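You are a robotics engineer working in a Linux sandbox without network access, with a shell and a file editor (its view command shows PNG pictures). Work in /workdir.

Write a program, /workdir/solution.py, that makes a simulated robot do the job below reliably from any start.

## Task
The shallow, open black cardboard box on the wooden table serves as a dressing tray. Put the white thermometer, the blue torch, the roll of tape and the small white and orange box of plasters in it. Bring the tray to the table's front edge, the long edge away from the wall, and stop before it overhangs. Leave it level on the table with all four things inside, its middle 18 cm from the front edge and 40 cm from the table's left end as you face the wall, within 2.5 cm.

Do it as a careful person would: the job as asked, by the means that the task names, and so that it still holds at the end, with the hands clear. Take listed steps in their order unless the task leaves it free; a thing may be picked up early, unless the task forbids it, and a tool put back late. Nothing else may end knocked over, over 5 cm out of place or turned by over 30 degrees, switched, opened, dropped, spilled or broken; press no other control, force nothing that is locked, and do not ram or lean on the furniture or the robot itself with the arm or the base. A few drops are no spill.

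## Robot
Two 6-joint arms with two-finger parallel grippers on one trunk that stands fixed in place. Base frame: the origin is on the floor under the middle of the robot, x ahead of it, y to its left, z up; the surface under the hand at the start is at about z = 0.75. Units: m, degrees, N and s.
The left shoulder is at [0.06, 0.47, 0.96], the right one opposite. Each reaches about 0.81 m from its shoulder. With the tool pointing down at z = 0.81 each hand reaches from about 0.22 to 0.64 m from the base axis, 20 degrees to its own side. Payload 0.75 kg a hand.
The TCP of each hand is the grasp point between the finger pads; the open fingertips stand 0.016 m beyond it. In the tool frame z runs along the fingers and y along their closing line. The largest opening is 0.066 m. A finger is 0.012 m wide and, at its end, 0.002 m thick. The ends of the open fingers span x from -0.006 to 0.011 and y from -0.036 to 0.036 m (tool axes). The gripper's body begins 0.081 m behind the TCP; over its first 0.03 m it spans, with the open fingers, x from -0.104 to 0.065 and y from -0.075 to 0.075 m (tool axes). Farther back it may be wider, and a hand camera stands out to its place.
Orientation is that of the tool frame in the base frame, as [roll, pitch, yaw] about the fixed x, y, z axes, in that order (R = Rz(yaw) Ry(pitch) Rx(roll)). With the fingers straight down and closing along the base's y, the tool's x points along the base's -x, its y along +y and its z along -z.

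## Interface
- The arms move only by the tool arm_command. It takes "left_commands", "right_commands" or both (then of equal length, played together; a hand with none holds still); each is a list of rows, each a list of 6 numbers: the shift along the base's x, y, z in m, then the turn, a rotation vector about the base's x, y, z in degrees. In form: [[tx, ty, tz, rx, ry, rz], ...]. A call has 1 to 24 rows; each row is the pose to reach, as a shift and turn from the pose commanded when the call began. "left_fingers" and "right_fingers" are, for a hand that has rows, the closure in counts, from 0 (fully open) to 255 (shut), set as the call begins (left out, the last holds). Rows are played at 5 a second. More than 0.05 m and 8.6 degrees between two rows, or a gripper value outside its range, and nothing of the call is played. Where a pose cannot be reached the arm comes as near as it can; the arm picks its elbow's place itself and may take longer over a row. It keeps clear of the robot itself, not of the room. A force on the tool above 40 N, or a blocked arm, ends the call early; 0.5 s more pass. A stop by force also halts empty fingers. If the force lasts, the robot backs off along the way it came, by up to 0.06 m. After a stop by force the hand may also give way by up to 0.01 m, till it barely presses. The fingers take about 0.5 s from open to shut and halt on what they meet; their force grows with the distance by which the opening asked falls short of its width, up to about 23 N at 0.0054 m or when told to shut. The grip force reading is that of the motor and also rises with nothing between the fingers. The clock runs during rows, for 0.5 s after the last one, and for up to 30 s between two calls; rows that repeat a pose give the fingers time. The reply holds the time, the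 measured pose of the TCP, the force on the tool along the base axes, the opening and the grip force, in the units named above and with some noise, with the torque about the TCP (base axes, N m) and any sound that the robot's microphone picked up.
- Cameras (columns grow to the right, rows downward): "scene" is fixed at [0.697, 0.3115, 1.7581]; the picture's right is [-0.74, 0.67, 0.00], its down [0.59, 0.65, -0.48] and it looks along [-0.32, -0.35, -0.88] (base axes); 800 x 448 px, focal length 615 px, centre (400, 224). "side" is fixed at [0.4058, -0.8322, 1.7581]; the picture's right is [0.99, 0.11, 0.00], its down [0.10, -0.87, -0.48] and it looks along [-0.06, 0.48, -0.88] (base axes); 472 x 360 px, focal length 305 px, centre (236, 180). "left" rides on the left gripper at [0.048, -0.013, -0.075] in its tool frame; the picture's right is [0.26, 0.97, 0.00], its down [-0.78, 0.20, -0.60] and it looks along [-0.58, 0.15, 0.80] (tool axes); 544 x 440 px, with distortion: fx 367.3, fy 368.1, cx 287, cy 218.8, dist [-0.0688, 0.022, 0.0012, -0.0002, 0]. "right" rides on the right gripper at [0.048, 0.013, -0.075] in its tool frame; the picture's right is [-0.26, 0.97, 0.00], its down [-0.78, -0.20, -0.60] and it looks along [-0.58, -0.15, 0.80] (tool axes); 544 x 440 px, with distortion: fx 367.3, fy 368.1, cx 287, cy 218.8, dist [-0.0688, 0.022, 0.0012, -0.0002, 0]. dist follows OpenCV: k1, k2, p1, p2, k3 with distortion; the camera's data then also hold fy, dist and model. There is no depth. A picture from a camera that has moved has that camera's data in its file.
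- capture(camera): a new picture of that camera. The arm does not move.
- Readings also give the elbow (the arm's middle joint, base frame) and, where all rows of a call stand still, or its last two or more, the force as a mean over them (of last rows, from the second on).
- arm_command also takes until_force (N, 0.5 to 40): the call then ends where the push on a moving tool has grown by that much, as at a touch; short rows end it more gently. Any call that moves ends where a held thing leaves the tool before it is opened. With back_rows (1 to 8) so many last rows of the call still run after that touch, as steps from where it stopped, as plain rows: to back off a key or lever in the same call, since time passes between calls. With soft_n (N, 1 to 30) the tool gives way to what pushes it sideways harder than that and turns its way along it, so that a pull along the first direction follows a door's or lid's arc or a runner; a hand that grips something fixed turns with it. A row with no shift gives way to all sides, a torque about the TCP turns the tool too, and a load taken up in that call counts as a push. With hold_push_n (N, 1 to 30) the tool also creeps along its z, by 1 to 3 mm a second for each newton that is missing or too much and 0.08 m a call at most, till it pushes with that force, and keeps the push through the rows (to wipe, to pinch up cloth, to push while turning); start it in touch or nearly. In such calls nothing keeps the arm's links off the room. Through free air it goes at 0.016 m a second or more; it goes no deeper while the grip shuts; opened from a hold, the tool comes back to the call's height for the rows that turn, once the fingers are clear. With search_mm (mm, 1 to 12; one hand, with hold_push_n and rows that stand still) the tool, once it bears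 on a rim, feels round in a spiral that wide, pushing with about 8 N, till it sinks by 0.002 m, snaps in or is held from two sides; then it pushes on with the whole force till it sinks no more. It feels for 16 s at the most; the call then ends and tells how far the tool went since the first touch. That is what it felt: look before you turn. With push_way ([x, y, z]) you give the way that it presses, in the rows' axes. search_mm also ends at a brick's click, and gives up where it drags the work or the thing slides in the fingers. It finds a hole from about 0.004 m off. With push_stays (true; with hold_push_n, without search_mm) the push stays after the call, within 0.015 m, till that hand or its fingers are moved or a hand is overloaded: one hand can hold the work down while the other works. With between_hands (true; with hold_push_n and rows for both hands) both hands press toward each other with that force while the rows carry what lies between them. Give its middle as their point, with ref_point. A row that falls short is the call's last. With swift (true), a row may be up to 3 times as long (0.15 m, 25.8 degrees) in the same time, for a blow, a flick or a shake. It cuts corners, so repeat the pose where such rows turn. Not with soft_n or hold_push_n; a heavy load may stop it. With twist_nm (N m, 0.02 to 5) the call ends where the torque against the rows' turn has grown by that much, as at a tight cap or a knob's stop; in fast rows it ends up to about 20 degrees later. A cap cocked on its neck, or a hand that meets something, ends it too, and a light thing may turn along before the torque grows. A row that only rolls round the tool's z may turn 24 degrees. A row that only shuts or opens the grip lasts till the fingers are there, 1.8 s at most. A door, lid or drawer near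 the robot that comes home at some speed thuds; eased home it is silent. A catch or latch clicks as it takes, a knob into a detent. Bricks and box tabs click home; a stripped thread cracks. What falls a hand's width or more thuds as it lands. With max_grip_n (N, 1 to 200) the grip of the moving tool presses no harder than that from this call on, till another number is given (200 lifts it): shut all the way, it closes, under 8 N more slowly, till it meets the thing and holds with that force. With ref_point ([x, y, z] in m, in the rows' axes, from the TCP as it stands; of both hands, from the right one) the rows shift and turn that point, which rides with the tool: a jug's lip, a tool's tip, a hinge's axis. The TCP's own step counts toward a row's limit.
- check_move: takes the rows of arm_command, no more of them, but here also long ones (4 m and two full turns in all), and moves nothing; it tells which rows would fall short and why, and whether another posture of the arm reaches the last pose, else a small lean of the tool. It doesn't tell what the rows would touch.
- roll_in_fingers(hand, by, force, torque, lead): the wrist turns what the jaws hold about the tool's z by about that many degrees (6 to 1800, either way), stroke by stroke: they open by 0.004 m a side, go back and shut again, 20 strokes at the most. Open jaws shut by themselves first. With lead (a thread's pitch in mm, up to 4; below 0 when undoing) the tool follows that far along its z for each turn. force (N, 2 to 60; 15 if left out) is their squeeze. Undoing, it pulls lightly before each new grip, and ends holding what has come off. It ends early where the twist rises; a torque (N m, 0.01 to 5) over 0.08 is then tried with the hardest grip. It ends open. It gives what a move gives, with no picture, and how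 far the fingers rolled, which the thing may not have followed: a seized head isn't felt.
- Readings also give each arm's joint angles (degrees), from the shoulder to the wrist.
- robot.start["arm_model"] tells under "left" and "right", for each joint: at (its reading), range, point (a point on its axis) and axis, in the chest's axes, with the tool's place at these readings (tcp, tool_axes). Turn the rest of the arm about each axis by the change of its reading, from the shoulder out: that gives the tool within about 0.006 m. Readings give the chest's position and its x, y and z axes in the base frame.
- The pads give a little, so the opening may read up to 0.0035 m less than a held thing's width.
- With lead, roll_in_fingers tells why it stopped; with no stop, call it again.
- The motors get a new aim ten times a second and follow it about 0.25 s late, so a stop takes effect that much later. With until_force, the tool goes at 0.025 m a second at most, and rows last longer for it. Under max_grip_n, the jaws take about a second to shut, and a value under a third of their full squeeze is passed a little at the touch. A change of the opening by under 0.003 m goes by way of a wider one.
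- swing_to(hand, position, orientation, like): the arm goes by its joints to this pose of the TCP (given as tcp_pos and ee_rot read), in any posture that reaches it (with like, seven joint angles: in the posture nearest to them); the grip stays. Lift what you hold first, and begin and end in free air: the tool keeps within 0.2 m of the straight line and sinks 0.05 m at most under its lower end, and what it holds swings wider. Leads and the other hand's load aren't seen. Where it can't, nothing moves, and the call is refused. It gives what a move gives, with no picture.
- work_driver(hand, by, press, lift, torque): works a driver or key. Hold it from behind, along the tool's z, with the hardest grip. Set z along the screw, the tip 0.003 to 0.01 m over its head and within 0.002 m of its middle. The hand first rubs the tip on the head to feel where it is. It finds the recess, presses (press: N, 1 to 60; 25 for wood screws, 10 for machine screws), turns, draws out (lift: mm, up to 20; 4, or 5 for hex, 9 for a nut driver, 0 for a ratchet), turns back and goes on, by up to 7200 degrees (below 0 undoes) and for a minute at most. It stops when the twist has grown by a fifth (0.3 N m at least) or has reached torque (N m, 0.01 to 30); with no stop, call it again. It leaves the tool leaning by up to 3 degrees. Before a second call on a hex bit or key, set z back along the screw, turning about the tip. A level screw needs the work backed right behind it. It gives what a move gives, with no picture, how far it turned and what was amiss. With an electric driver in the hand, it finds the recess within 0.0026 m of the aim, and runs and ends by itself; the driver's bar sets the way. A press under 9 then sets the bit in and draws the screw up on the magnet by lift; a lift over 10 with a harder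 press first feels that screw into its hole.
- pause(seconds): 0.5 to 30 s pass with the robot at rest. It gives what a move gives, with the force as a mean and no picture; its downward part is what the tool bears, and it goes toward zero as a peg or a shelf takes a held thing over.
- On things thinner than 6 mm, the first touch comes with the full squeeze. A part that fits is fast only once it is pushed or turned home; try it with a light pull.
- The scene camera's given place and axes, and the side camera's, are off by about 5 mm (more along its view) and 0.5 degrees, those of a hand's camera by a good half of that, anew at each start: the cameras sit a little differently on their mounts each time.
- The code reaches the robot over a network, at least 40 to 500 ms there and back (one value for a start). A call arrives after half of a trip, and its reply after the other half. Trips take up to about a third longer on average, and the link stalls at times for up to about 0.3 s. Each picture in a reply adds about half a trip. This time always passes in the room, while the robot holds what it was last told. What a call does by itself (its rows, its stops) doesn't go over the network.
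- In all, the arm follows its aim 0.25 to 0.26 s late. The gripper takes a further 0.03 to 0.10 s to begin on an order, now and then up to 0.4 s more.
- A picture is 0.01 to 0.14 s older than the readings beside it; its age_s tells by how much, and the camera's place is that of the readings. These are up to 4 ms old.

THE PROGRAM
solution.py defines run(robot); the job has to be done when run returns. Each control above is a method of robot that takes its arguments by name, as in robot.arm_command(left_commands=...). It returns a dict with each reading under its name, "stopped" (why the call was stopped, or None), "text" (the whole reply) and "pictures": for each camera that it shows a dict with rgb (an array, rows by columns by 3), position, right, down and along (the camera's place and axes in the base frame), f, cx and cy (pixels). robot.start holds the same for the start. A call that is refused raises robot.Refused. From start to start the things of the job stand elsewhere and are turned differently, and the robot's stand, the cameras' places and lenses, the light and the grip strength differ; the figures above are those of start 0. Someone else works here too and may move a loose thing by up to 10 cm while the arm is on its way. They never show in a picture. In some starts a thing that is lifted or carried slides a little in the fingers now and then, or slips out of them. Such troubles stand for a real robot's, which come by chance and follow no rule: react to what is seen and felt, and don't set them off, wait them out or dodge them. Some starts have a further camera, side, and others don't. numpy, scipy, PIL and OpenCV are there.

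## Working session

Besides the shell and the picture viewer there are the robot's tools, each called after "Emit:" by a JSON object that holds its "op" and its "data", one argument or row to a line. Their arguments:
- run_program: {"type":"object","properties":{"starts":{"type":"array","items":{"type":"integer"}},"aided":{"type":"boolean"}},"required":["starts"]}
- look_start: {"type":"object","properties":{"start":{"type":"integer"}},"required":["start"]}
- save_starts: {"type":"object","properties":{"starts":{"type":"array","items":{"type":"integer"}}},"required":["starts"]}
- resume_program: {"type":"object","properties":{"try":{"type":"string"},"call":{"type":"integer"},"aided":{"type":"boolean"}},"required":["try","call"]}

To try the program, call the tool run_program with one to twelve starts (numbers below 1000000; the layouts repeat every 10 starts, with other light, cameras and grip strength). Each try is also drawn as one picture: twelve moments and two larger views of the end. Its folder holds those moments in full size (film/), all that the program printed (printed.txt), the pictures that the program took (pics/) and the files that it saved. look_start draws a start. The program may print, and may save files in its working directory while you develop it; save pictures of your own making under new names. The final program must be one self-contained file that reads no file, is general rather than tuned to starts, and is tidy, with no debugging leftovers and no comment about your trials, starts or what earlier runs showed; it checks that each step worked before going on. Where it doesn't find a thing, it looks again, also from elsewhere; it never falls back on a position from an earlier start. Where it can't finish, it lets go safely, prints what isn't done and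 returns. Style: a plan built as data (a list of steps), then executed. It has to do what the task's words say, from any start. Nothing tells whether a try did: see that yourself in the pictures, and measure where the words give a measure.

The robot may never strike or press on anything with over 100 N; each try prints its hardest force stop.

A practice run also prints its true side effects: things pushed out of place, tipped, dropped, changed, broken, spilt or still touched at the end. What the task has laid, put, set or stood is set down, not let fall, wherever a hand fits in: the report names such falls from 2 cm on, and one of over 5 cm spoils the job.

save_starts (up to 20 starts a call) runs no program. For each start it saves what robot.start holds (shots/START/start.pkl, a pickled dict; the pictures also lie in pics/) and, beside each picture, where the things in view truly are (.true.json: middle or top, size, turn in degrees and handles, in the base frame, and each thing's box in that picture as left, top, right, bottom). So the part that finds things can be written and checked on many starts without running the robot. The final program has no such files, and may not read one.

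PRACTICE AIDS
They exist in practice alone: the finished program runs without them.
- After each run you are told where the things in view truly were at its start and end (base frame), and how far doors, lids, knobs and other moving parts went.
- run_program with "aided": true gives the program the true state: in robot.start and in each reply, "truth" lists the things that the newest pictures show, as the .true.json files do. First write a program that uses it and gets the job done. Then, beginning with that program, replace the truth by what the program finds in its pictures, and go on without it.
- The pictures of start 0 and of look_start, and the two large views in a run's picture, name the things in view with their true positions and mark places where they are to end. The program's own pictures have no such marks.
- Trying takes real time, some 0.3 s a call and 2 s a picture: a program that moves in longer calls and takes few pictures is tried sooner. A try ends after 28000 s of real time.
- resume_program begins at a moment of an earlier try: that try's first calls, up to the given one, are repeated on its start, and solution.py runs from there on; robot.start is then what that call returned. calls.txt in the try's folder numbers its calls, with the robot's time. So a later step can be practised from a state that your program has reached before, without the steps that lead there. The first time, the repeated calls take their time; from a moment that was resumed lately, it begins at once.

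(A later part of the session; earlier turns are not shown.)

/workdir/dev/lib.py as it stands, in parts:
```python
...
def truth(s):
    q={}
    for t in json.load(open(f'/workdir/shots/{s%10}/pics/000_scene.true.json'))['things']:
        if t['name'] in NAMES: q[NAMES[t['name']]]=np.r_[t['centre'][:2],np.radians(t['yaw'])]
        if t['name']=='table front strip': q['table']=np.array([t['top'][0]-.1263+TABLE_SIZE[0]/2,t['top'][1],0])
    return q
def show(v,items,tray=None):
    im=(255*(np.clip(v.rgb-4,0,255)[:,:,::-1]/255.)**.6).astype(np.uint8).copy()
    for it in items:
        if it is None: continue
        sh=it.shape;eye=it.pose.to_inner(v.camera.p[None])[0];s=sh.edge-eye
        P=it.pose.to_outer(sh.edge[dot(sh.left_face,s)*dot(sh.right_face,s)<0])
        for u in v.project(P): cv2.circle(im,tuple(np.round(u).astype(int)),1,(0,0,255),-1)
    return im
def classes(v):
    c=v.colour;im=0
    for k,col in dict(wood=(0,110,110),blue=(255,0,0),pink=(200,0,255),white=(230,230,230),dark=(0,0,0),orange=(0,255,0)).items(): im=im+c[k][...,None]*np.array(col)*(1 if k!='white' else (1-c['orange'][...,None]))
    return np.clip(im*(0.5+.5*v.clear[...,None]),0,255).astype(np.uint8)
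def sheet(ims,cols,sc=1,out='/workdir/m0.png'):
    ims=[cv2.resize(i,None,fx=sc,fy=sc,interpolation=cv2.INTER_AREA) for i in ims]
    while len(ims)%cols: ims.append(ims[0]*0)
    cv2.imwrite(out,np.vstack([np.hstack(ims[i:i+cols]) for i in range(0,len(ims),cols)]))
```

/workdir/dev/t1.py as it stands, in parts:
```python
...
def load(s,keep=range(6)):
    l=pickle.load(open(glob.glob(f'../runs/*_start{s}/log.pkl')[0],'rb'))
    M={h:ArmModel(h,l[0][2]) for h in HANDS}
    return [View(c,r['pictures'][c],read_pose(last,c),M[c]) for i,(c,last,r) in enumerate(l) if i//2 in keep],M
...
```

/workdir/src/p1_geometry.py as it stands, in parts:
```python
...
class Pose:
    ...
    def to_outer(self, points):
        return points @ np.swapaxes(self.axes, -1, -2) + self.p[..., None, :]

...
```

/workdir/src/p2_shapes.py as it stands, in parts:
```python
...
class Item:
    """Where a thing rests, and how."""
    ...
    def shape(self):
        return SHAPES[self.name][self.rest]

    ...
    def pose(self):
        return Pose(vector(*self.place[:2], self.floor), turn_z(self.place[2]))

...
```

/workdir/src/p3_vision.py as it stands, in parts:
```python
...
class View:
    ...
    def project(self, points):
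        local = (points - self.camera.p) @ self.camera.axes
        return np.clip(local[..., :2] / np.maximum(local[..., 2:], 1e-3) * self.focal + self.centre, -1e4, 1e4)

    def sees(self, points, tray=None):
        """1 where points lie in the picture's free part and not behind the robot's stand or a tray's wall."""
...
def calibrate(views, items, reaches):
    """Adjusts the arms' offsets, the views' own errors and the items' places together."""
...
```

```bash
cd /workdir/dev; python3 t1.py 62 63 64 65 66 67 68 69 61 60
```

```text
62 init [ 1.8 60.   3. ] [-6.  2. 20.] cal [-0.9  3.7 -0.2] [ 2.6  0.2 -0.2] match 0.83 0.92 t 0.6
    therm lying 0.81    torch lying 0.76    tape lying 0.84    plast standing 0.85
    [-0.7  3.8 -0.2] [ 2.5  0.6 -0.1] [-0.2 -0.1  0.2] [ 2.1  1.8 -0.1] [ 1.9  1.  -0.2] [ 0.4  1.2 -0.3] t 3.7
63 init [-48.2  50.    3. ] [-20.   1.  10.] cal [-1.   9.2  0.5] [-1.   5.8  0.5] match 0.82 0.94 t 0.6
    therm lying 0.94    torch lying 0.93    tape lying 0.76    plast standing 0.73
    [-1.6  8.7  0.5] [-1.4  5.7  0.5] [0.1 2.7 0.7] [-4.6  5.2  0.2] [-1.4  4.  -0.1] [-3.8  4.6  0.6] t 3.7
64 init [ 1.8 20.   0. ] [-22. -14.  10.] cal [2.3 0.3 0.3] [ 3.  -3.   0.4] match 0.80 0.94 t 0.5
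    therm lying 0.78    torch lying 0.88    tape lying 0.88    plast standing 0.67
    [ 2.7 -0.1  0.2] [ 3.3 -3.2  0.4] [ 3.7 -4.3 -0.5] [ 2.  -1.8 -0.1] [ 5.4 -6.1  0.7] [ 2.  -4.4  1.2] t 3.5
65 init [-128.2 -250.     3. ] [  1.  15. -10.] cal [-136.8 -304.4    2.4] [ 3.7  0.1 -0.3] match 0.25 0.90 t 0.5
    therm lying 0.79    torch lying 0.71    tape lying 0.84    plast standing 0.84
    [-140.  -301.7    1.9] [ 3.7  0.7 -0.1] [ 1.2 -1.9  0.2] [3.3 1.1 0.3] [ 1.9 -1.   2.8] [ 3.  -0.4  0.3] t 3.4
66 init [ 1.8 30.   0. ] [-2.  3. 10.] cal [-1.1  3.3  0.2] [0.2 0.3 0.2] match 0.82 0.88 t 0.5
    therm lying 0.36    torch lying 0.84    tape lying 0.79    plast on edge 0.55
    [-1.5  2.8  0.2] [-0.1  0.1  0.2] [271.8  69.4  66.6] [-1.9 -0.   0.1] [-0.7 -1.2  2.3] [-206.5 -656.4  -52.8] t 3.5
67 init [-108.2 -230.    -3. ] [ -2.  22. -10.] cal [-124.  -243.3   -0.9] [ 2.4 -2.7 -0.1] match 0.20 0.87 t 0.5
    therm lying 0.33    torch lying 0.72    tape lying 0.39    plast standing 0.55
    [-124.  -243.1   -0.3] [ 3.6 -2.9 -0. ] [ 302.7 -367.6  163.4] [ 2.3 -2.9  0.1] [ 2.  -2.4 -0.8] [ 1.5 -4.2 -0.3] t 3.5
68 init [ -58.2 -250.     3. ] [-19.  -2.  10.] cal [   2.2 -241.8    0.3] [-0.9  7.   0.5] match 0.15 0.94 t 0.5
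    therm lying 0.93    torch lying 0.79    tape lying 0.87    plast standing 0.71
    [   3.6 -241.4    0.1] [-0.1  7.5  0.4] [0.3 2.  0.7] [-5.2  7.3  0.6] [0.8 3.4 2.6] [-0.5  4.5  0.8] t 3.5
69 init [-18.2 -10.   -3. ] [ -3. -11.   0.] cal [-2.7  0.1  0.2] [-1.4 -2.5  0.3] match 0.76 0.95 t 0.5
    therm lying 0.84    torch lying 0.63    tape lying 0.80    plast on edge 0.59
    [-2.6  1.5  0.2] [-2.  -1.4  0.3] [-2.5 -6.5  0. ] [-3.2 -0.2 -0.1] [-0.8 -3.2  1.4] [ -29.  -492.8    2.4] t 3.5
61 init [-58.2  40.   -3. ] [-24.  -1.  10.] cal [5.  7.4 0.8] [0.8 2.5 0.8] match 0.69 0.92 t 0.5
    therm lying 0.87    torch lying 0.83    tape lying 0.85    plast standing 0.32
    [7.4 6.7 0.8] [1.5 3.  0.8] [ 5.7 -2.6  0.8] [-3.   4.1  0.2] [ 1.8 -2.3  0.8] [-0.2  1.3  1.6] t 3.6
60 init [ 1.8 20.   0. ] [-17.  -7.  10.] cal [-1.5  6.9  0.3] [-0.2  2.7  0.3] match 0.80 0.93 t 0.5
    therm lying 0.81    torch lying 0.81    tape lying 0.88    plast lying 0.50
    [-1.   7.7  0.3] [0.2 3.3 0.3] [0.7 2.3 0.7] [-1.4  2.   0.7] [-0.4  2.2  2.6] [ 323.4 -441.1   25.8] t 3.6
```

View /workdir/m0.png

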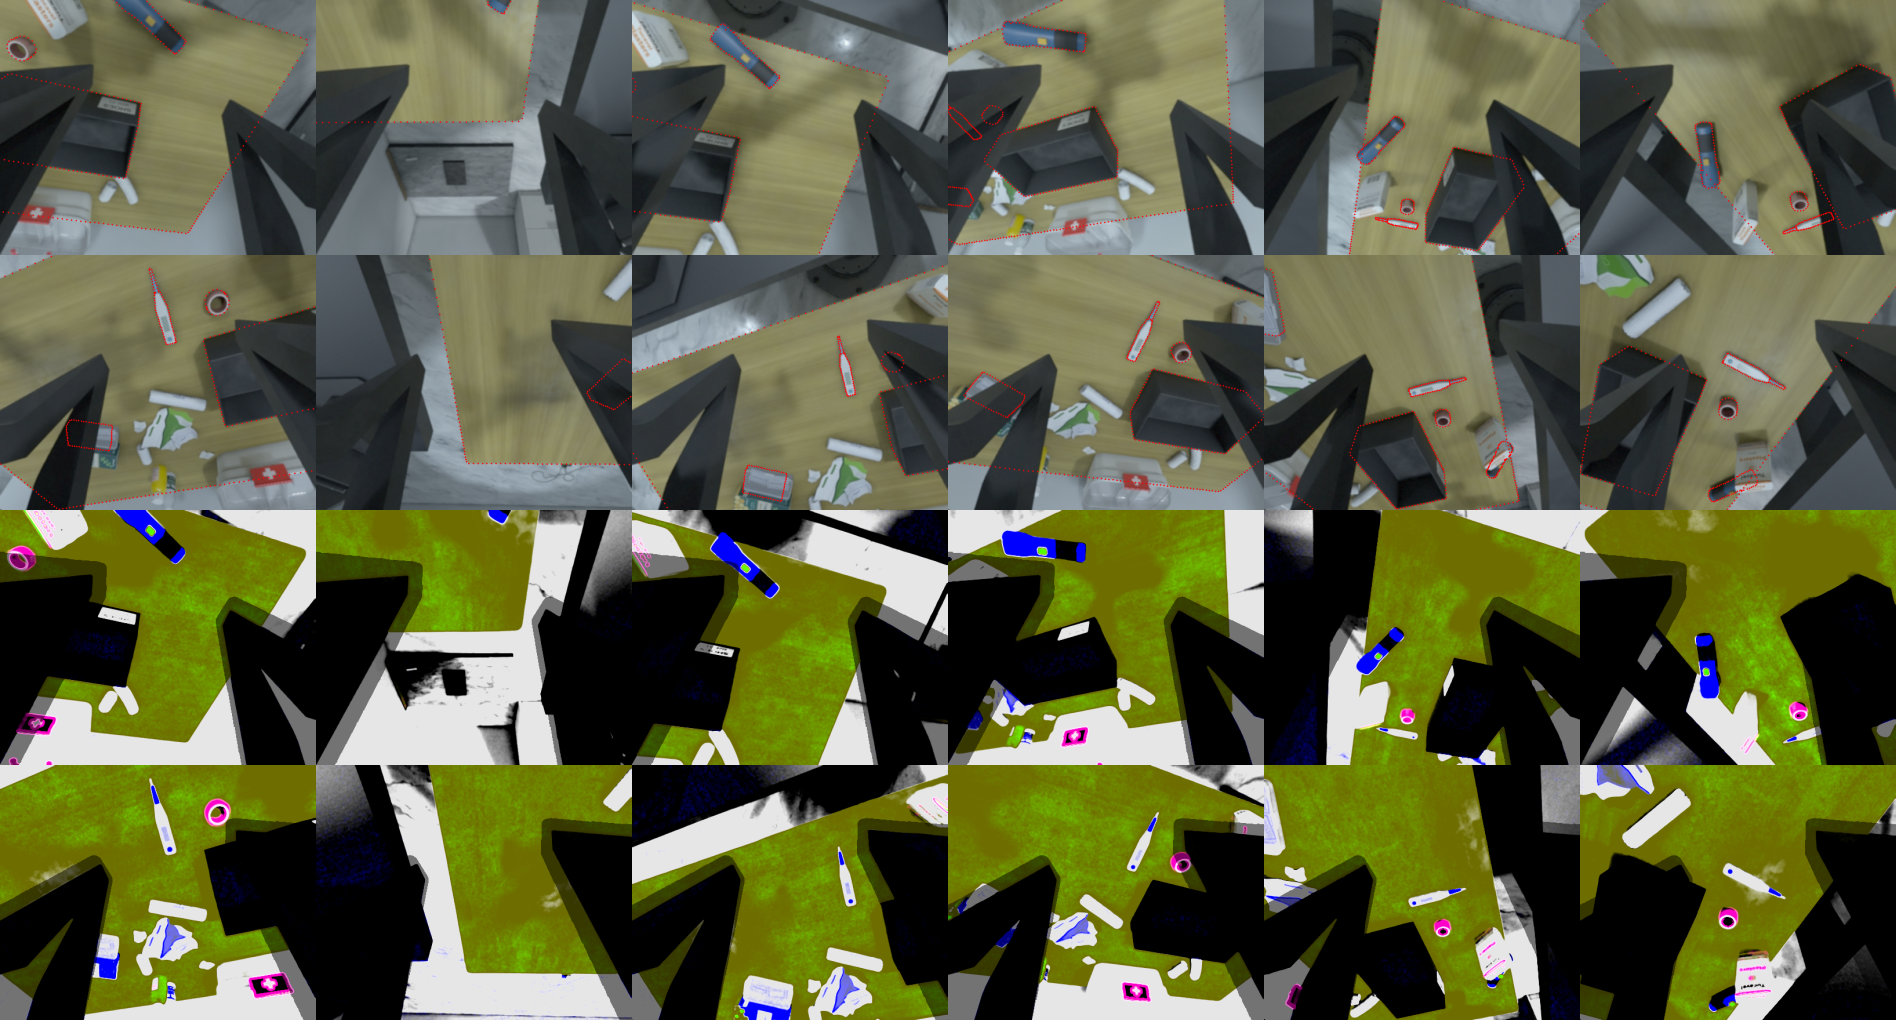

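```bash
cd /workdir/dev; python3 t1.py 67 >/dev/null; cp ../m0.png ../m1.png; python3 t1.py 66 > /dev/null
```

```text
(no output)
```

View /workdir/m1.png

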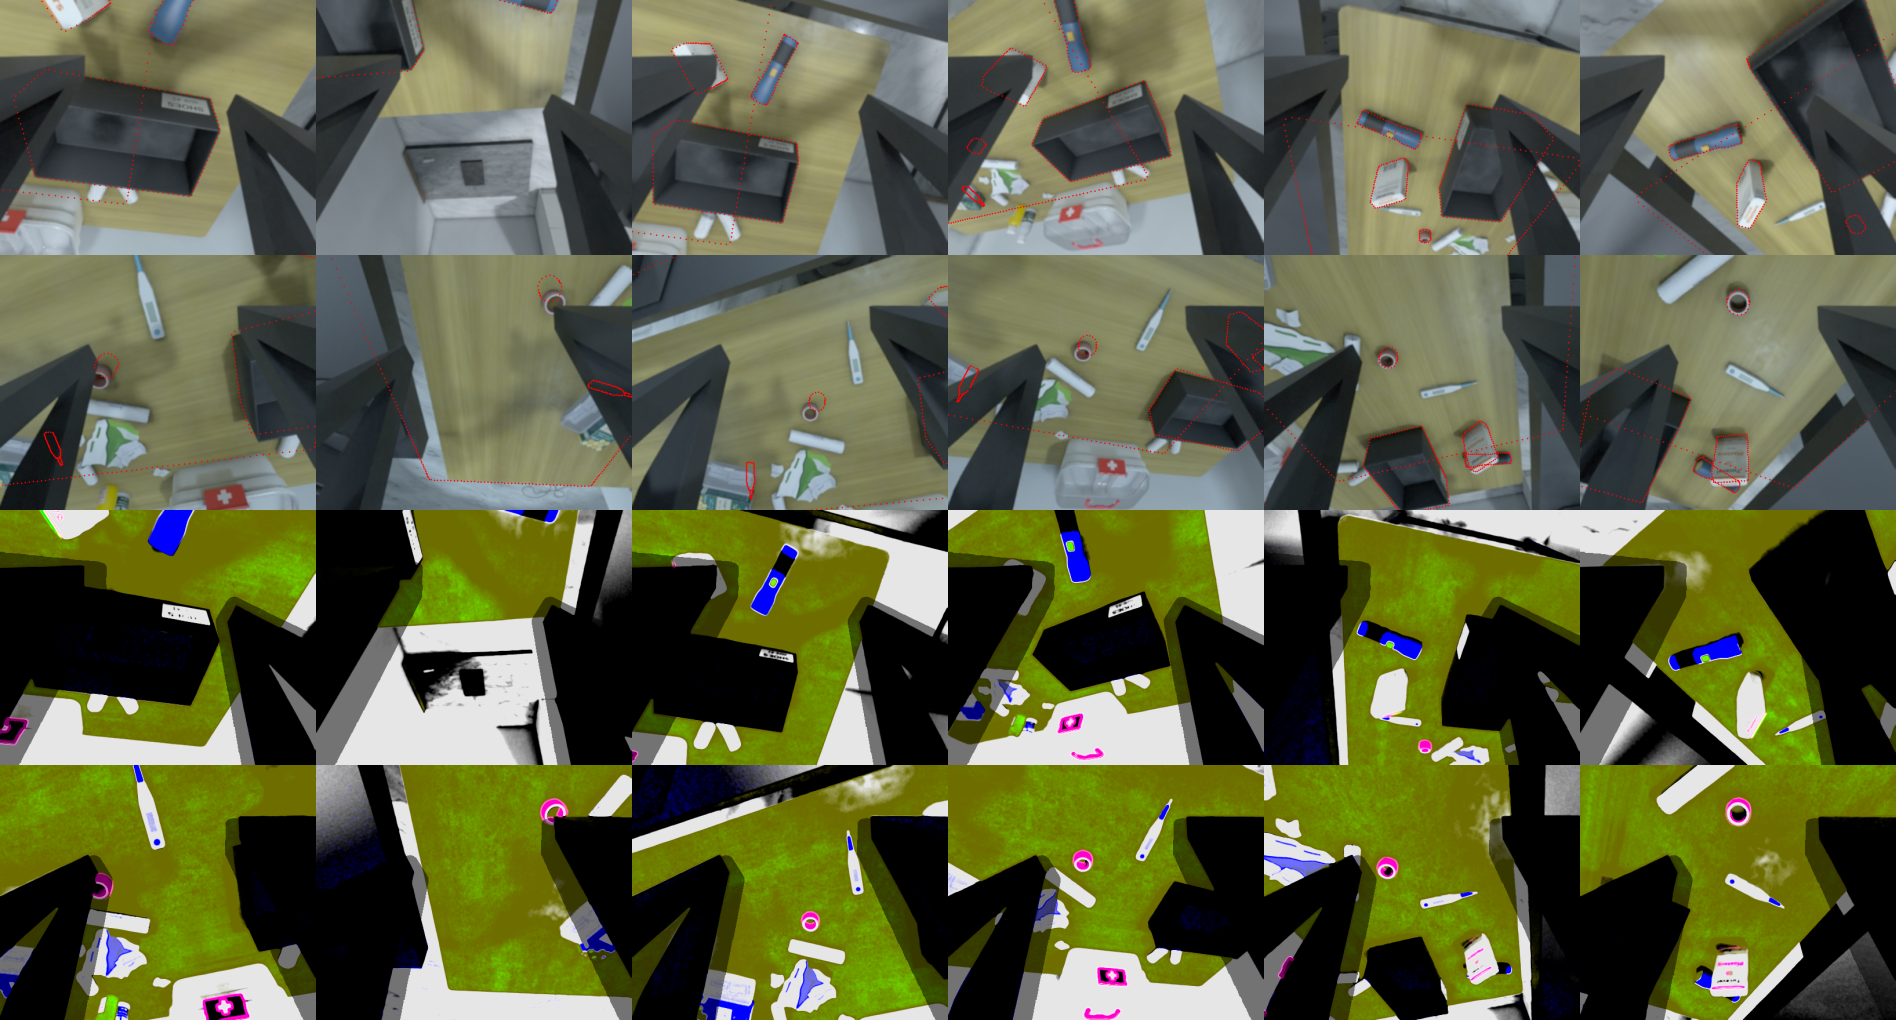

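View /workdir/m0.png

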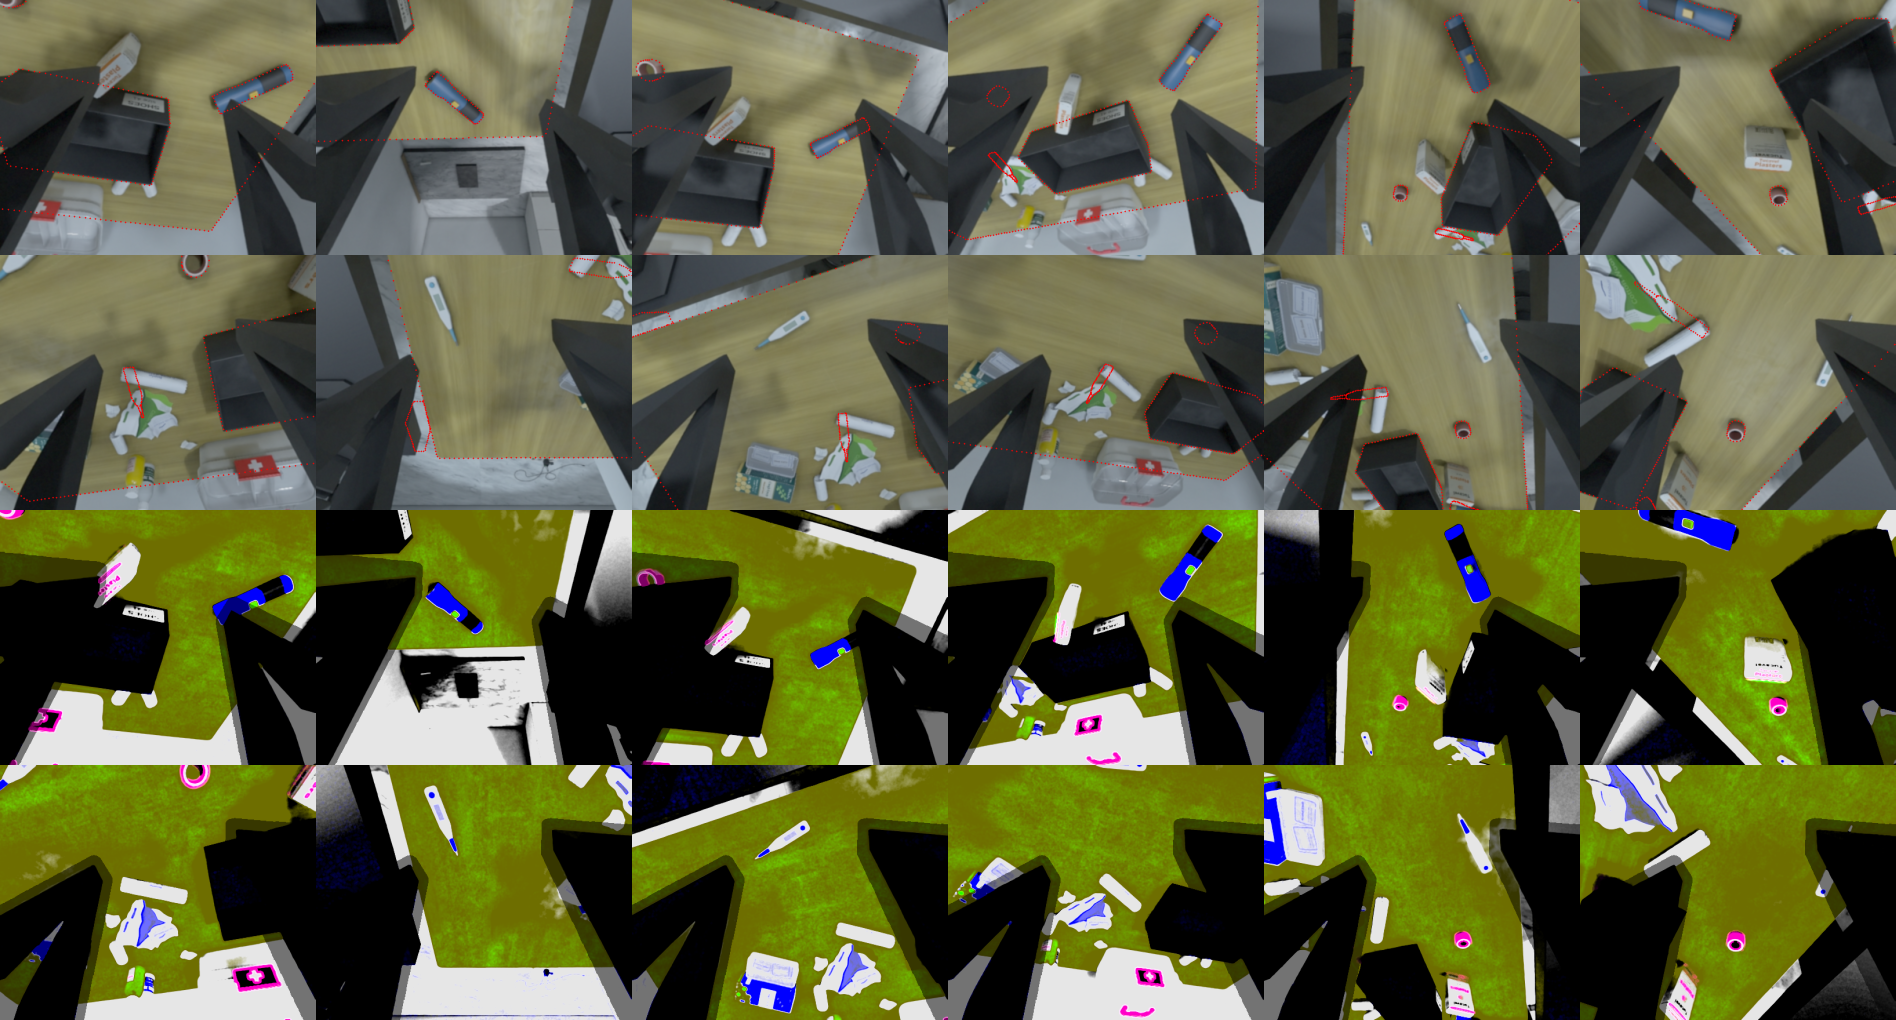

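```bash
cd /workdir/dev; cat > t2.py <<'E'
from t1 import *
ims=[]
for s in map(int,sys.argv[1:]):
    V,M=load(s);T=truth(s)
    I={n:Item(n,list(SHAPES[n])[0],T[n].copy()) for n in T}
    calibrate(V,[I['table'],I['tray']],(40,30,20,12,8,5,3))
    calibrate(V,list(I.values()),(8,5,3))
    it=I['plasters']
    c=[]
    for v in V:
        if v.sees(it.pose.to_outer(it.shape.edge)).mean()>.7:
            u=v.project(it.middle);d=np.linalg.norm(it.middle-v.camera.p);r=int(.075*367/d)
            a=[cv2.resize(cv2.getRectSubPix(x,(2*r,2*r),tuple(map(float,u))),(200,200),interpolation=cv2.INTER_CUBIC) for x in (show(v,[]),classes(v))]
            c.append(np.hstack(a))
    c=(c+[c[0]*0]*4)[:4];ims+=c
sheet(ims,4)
E
python3 t2.py 60 61 62 66 67 69
```

```text
(no output)
```

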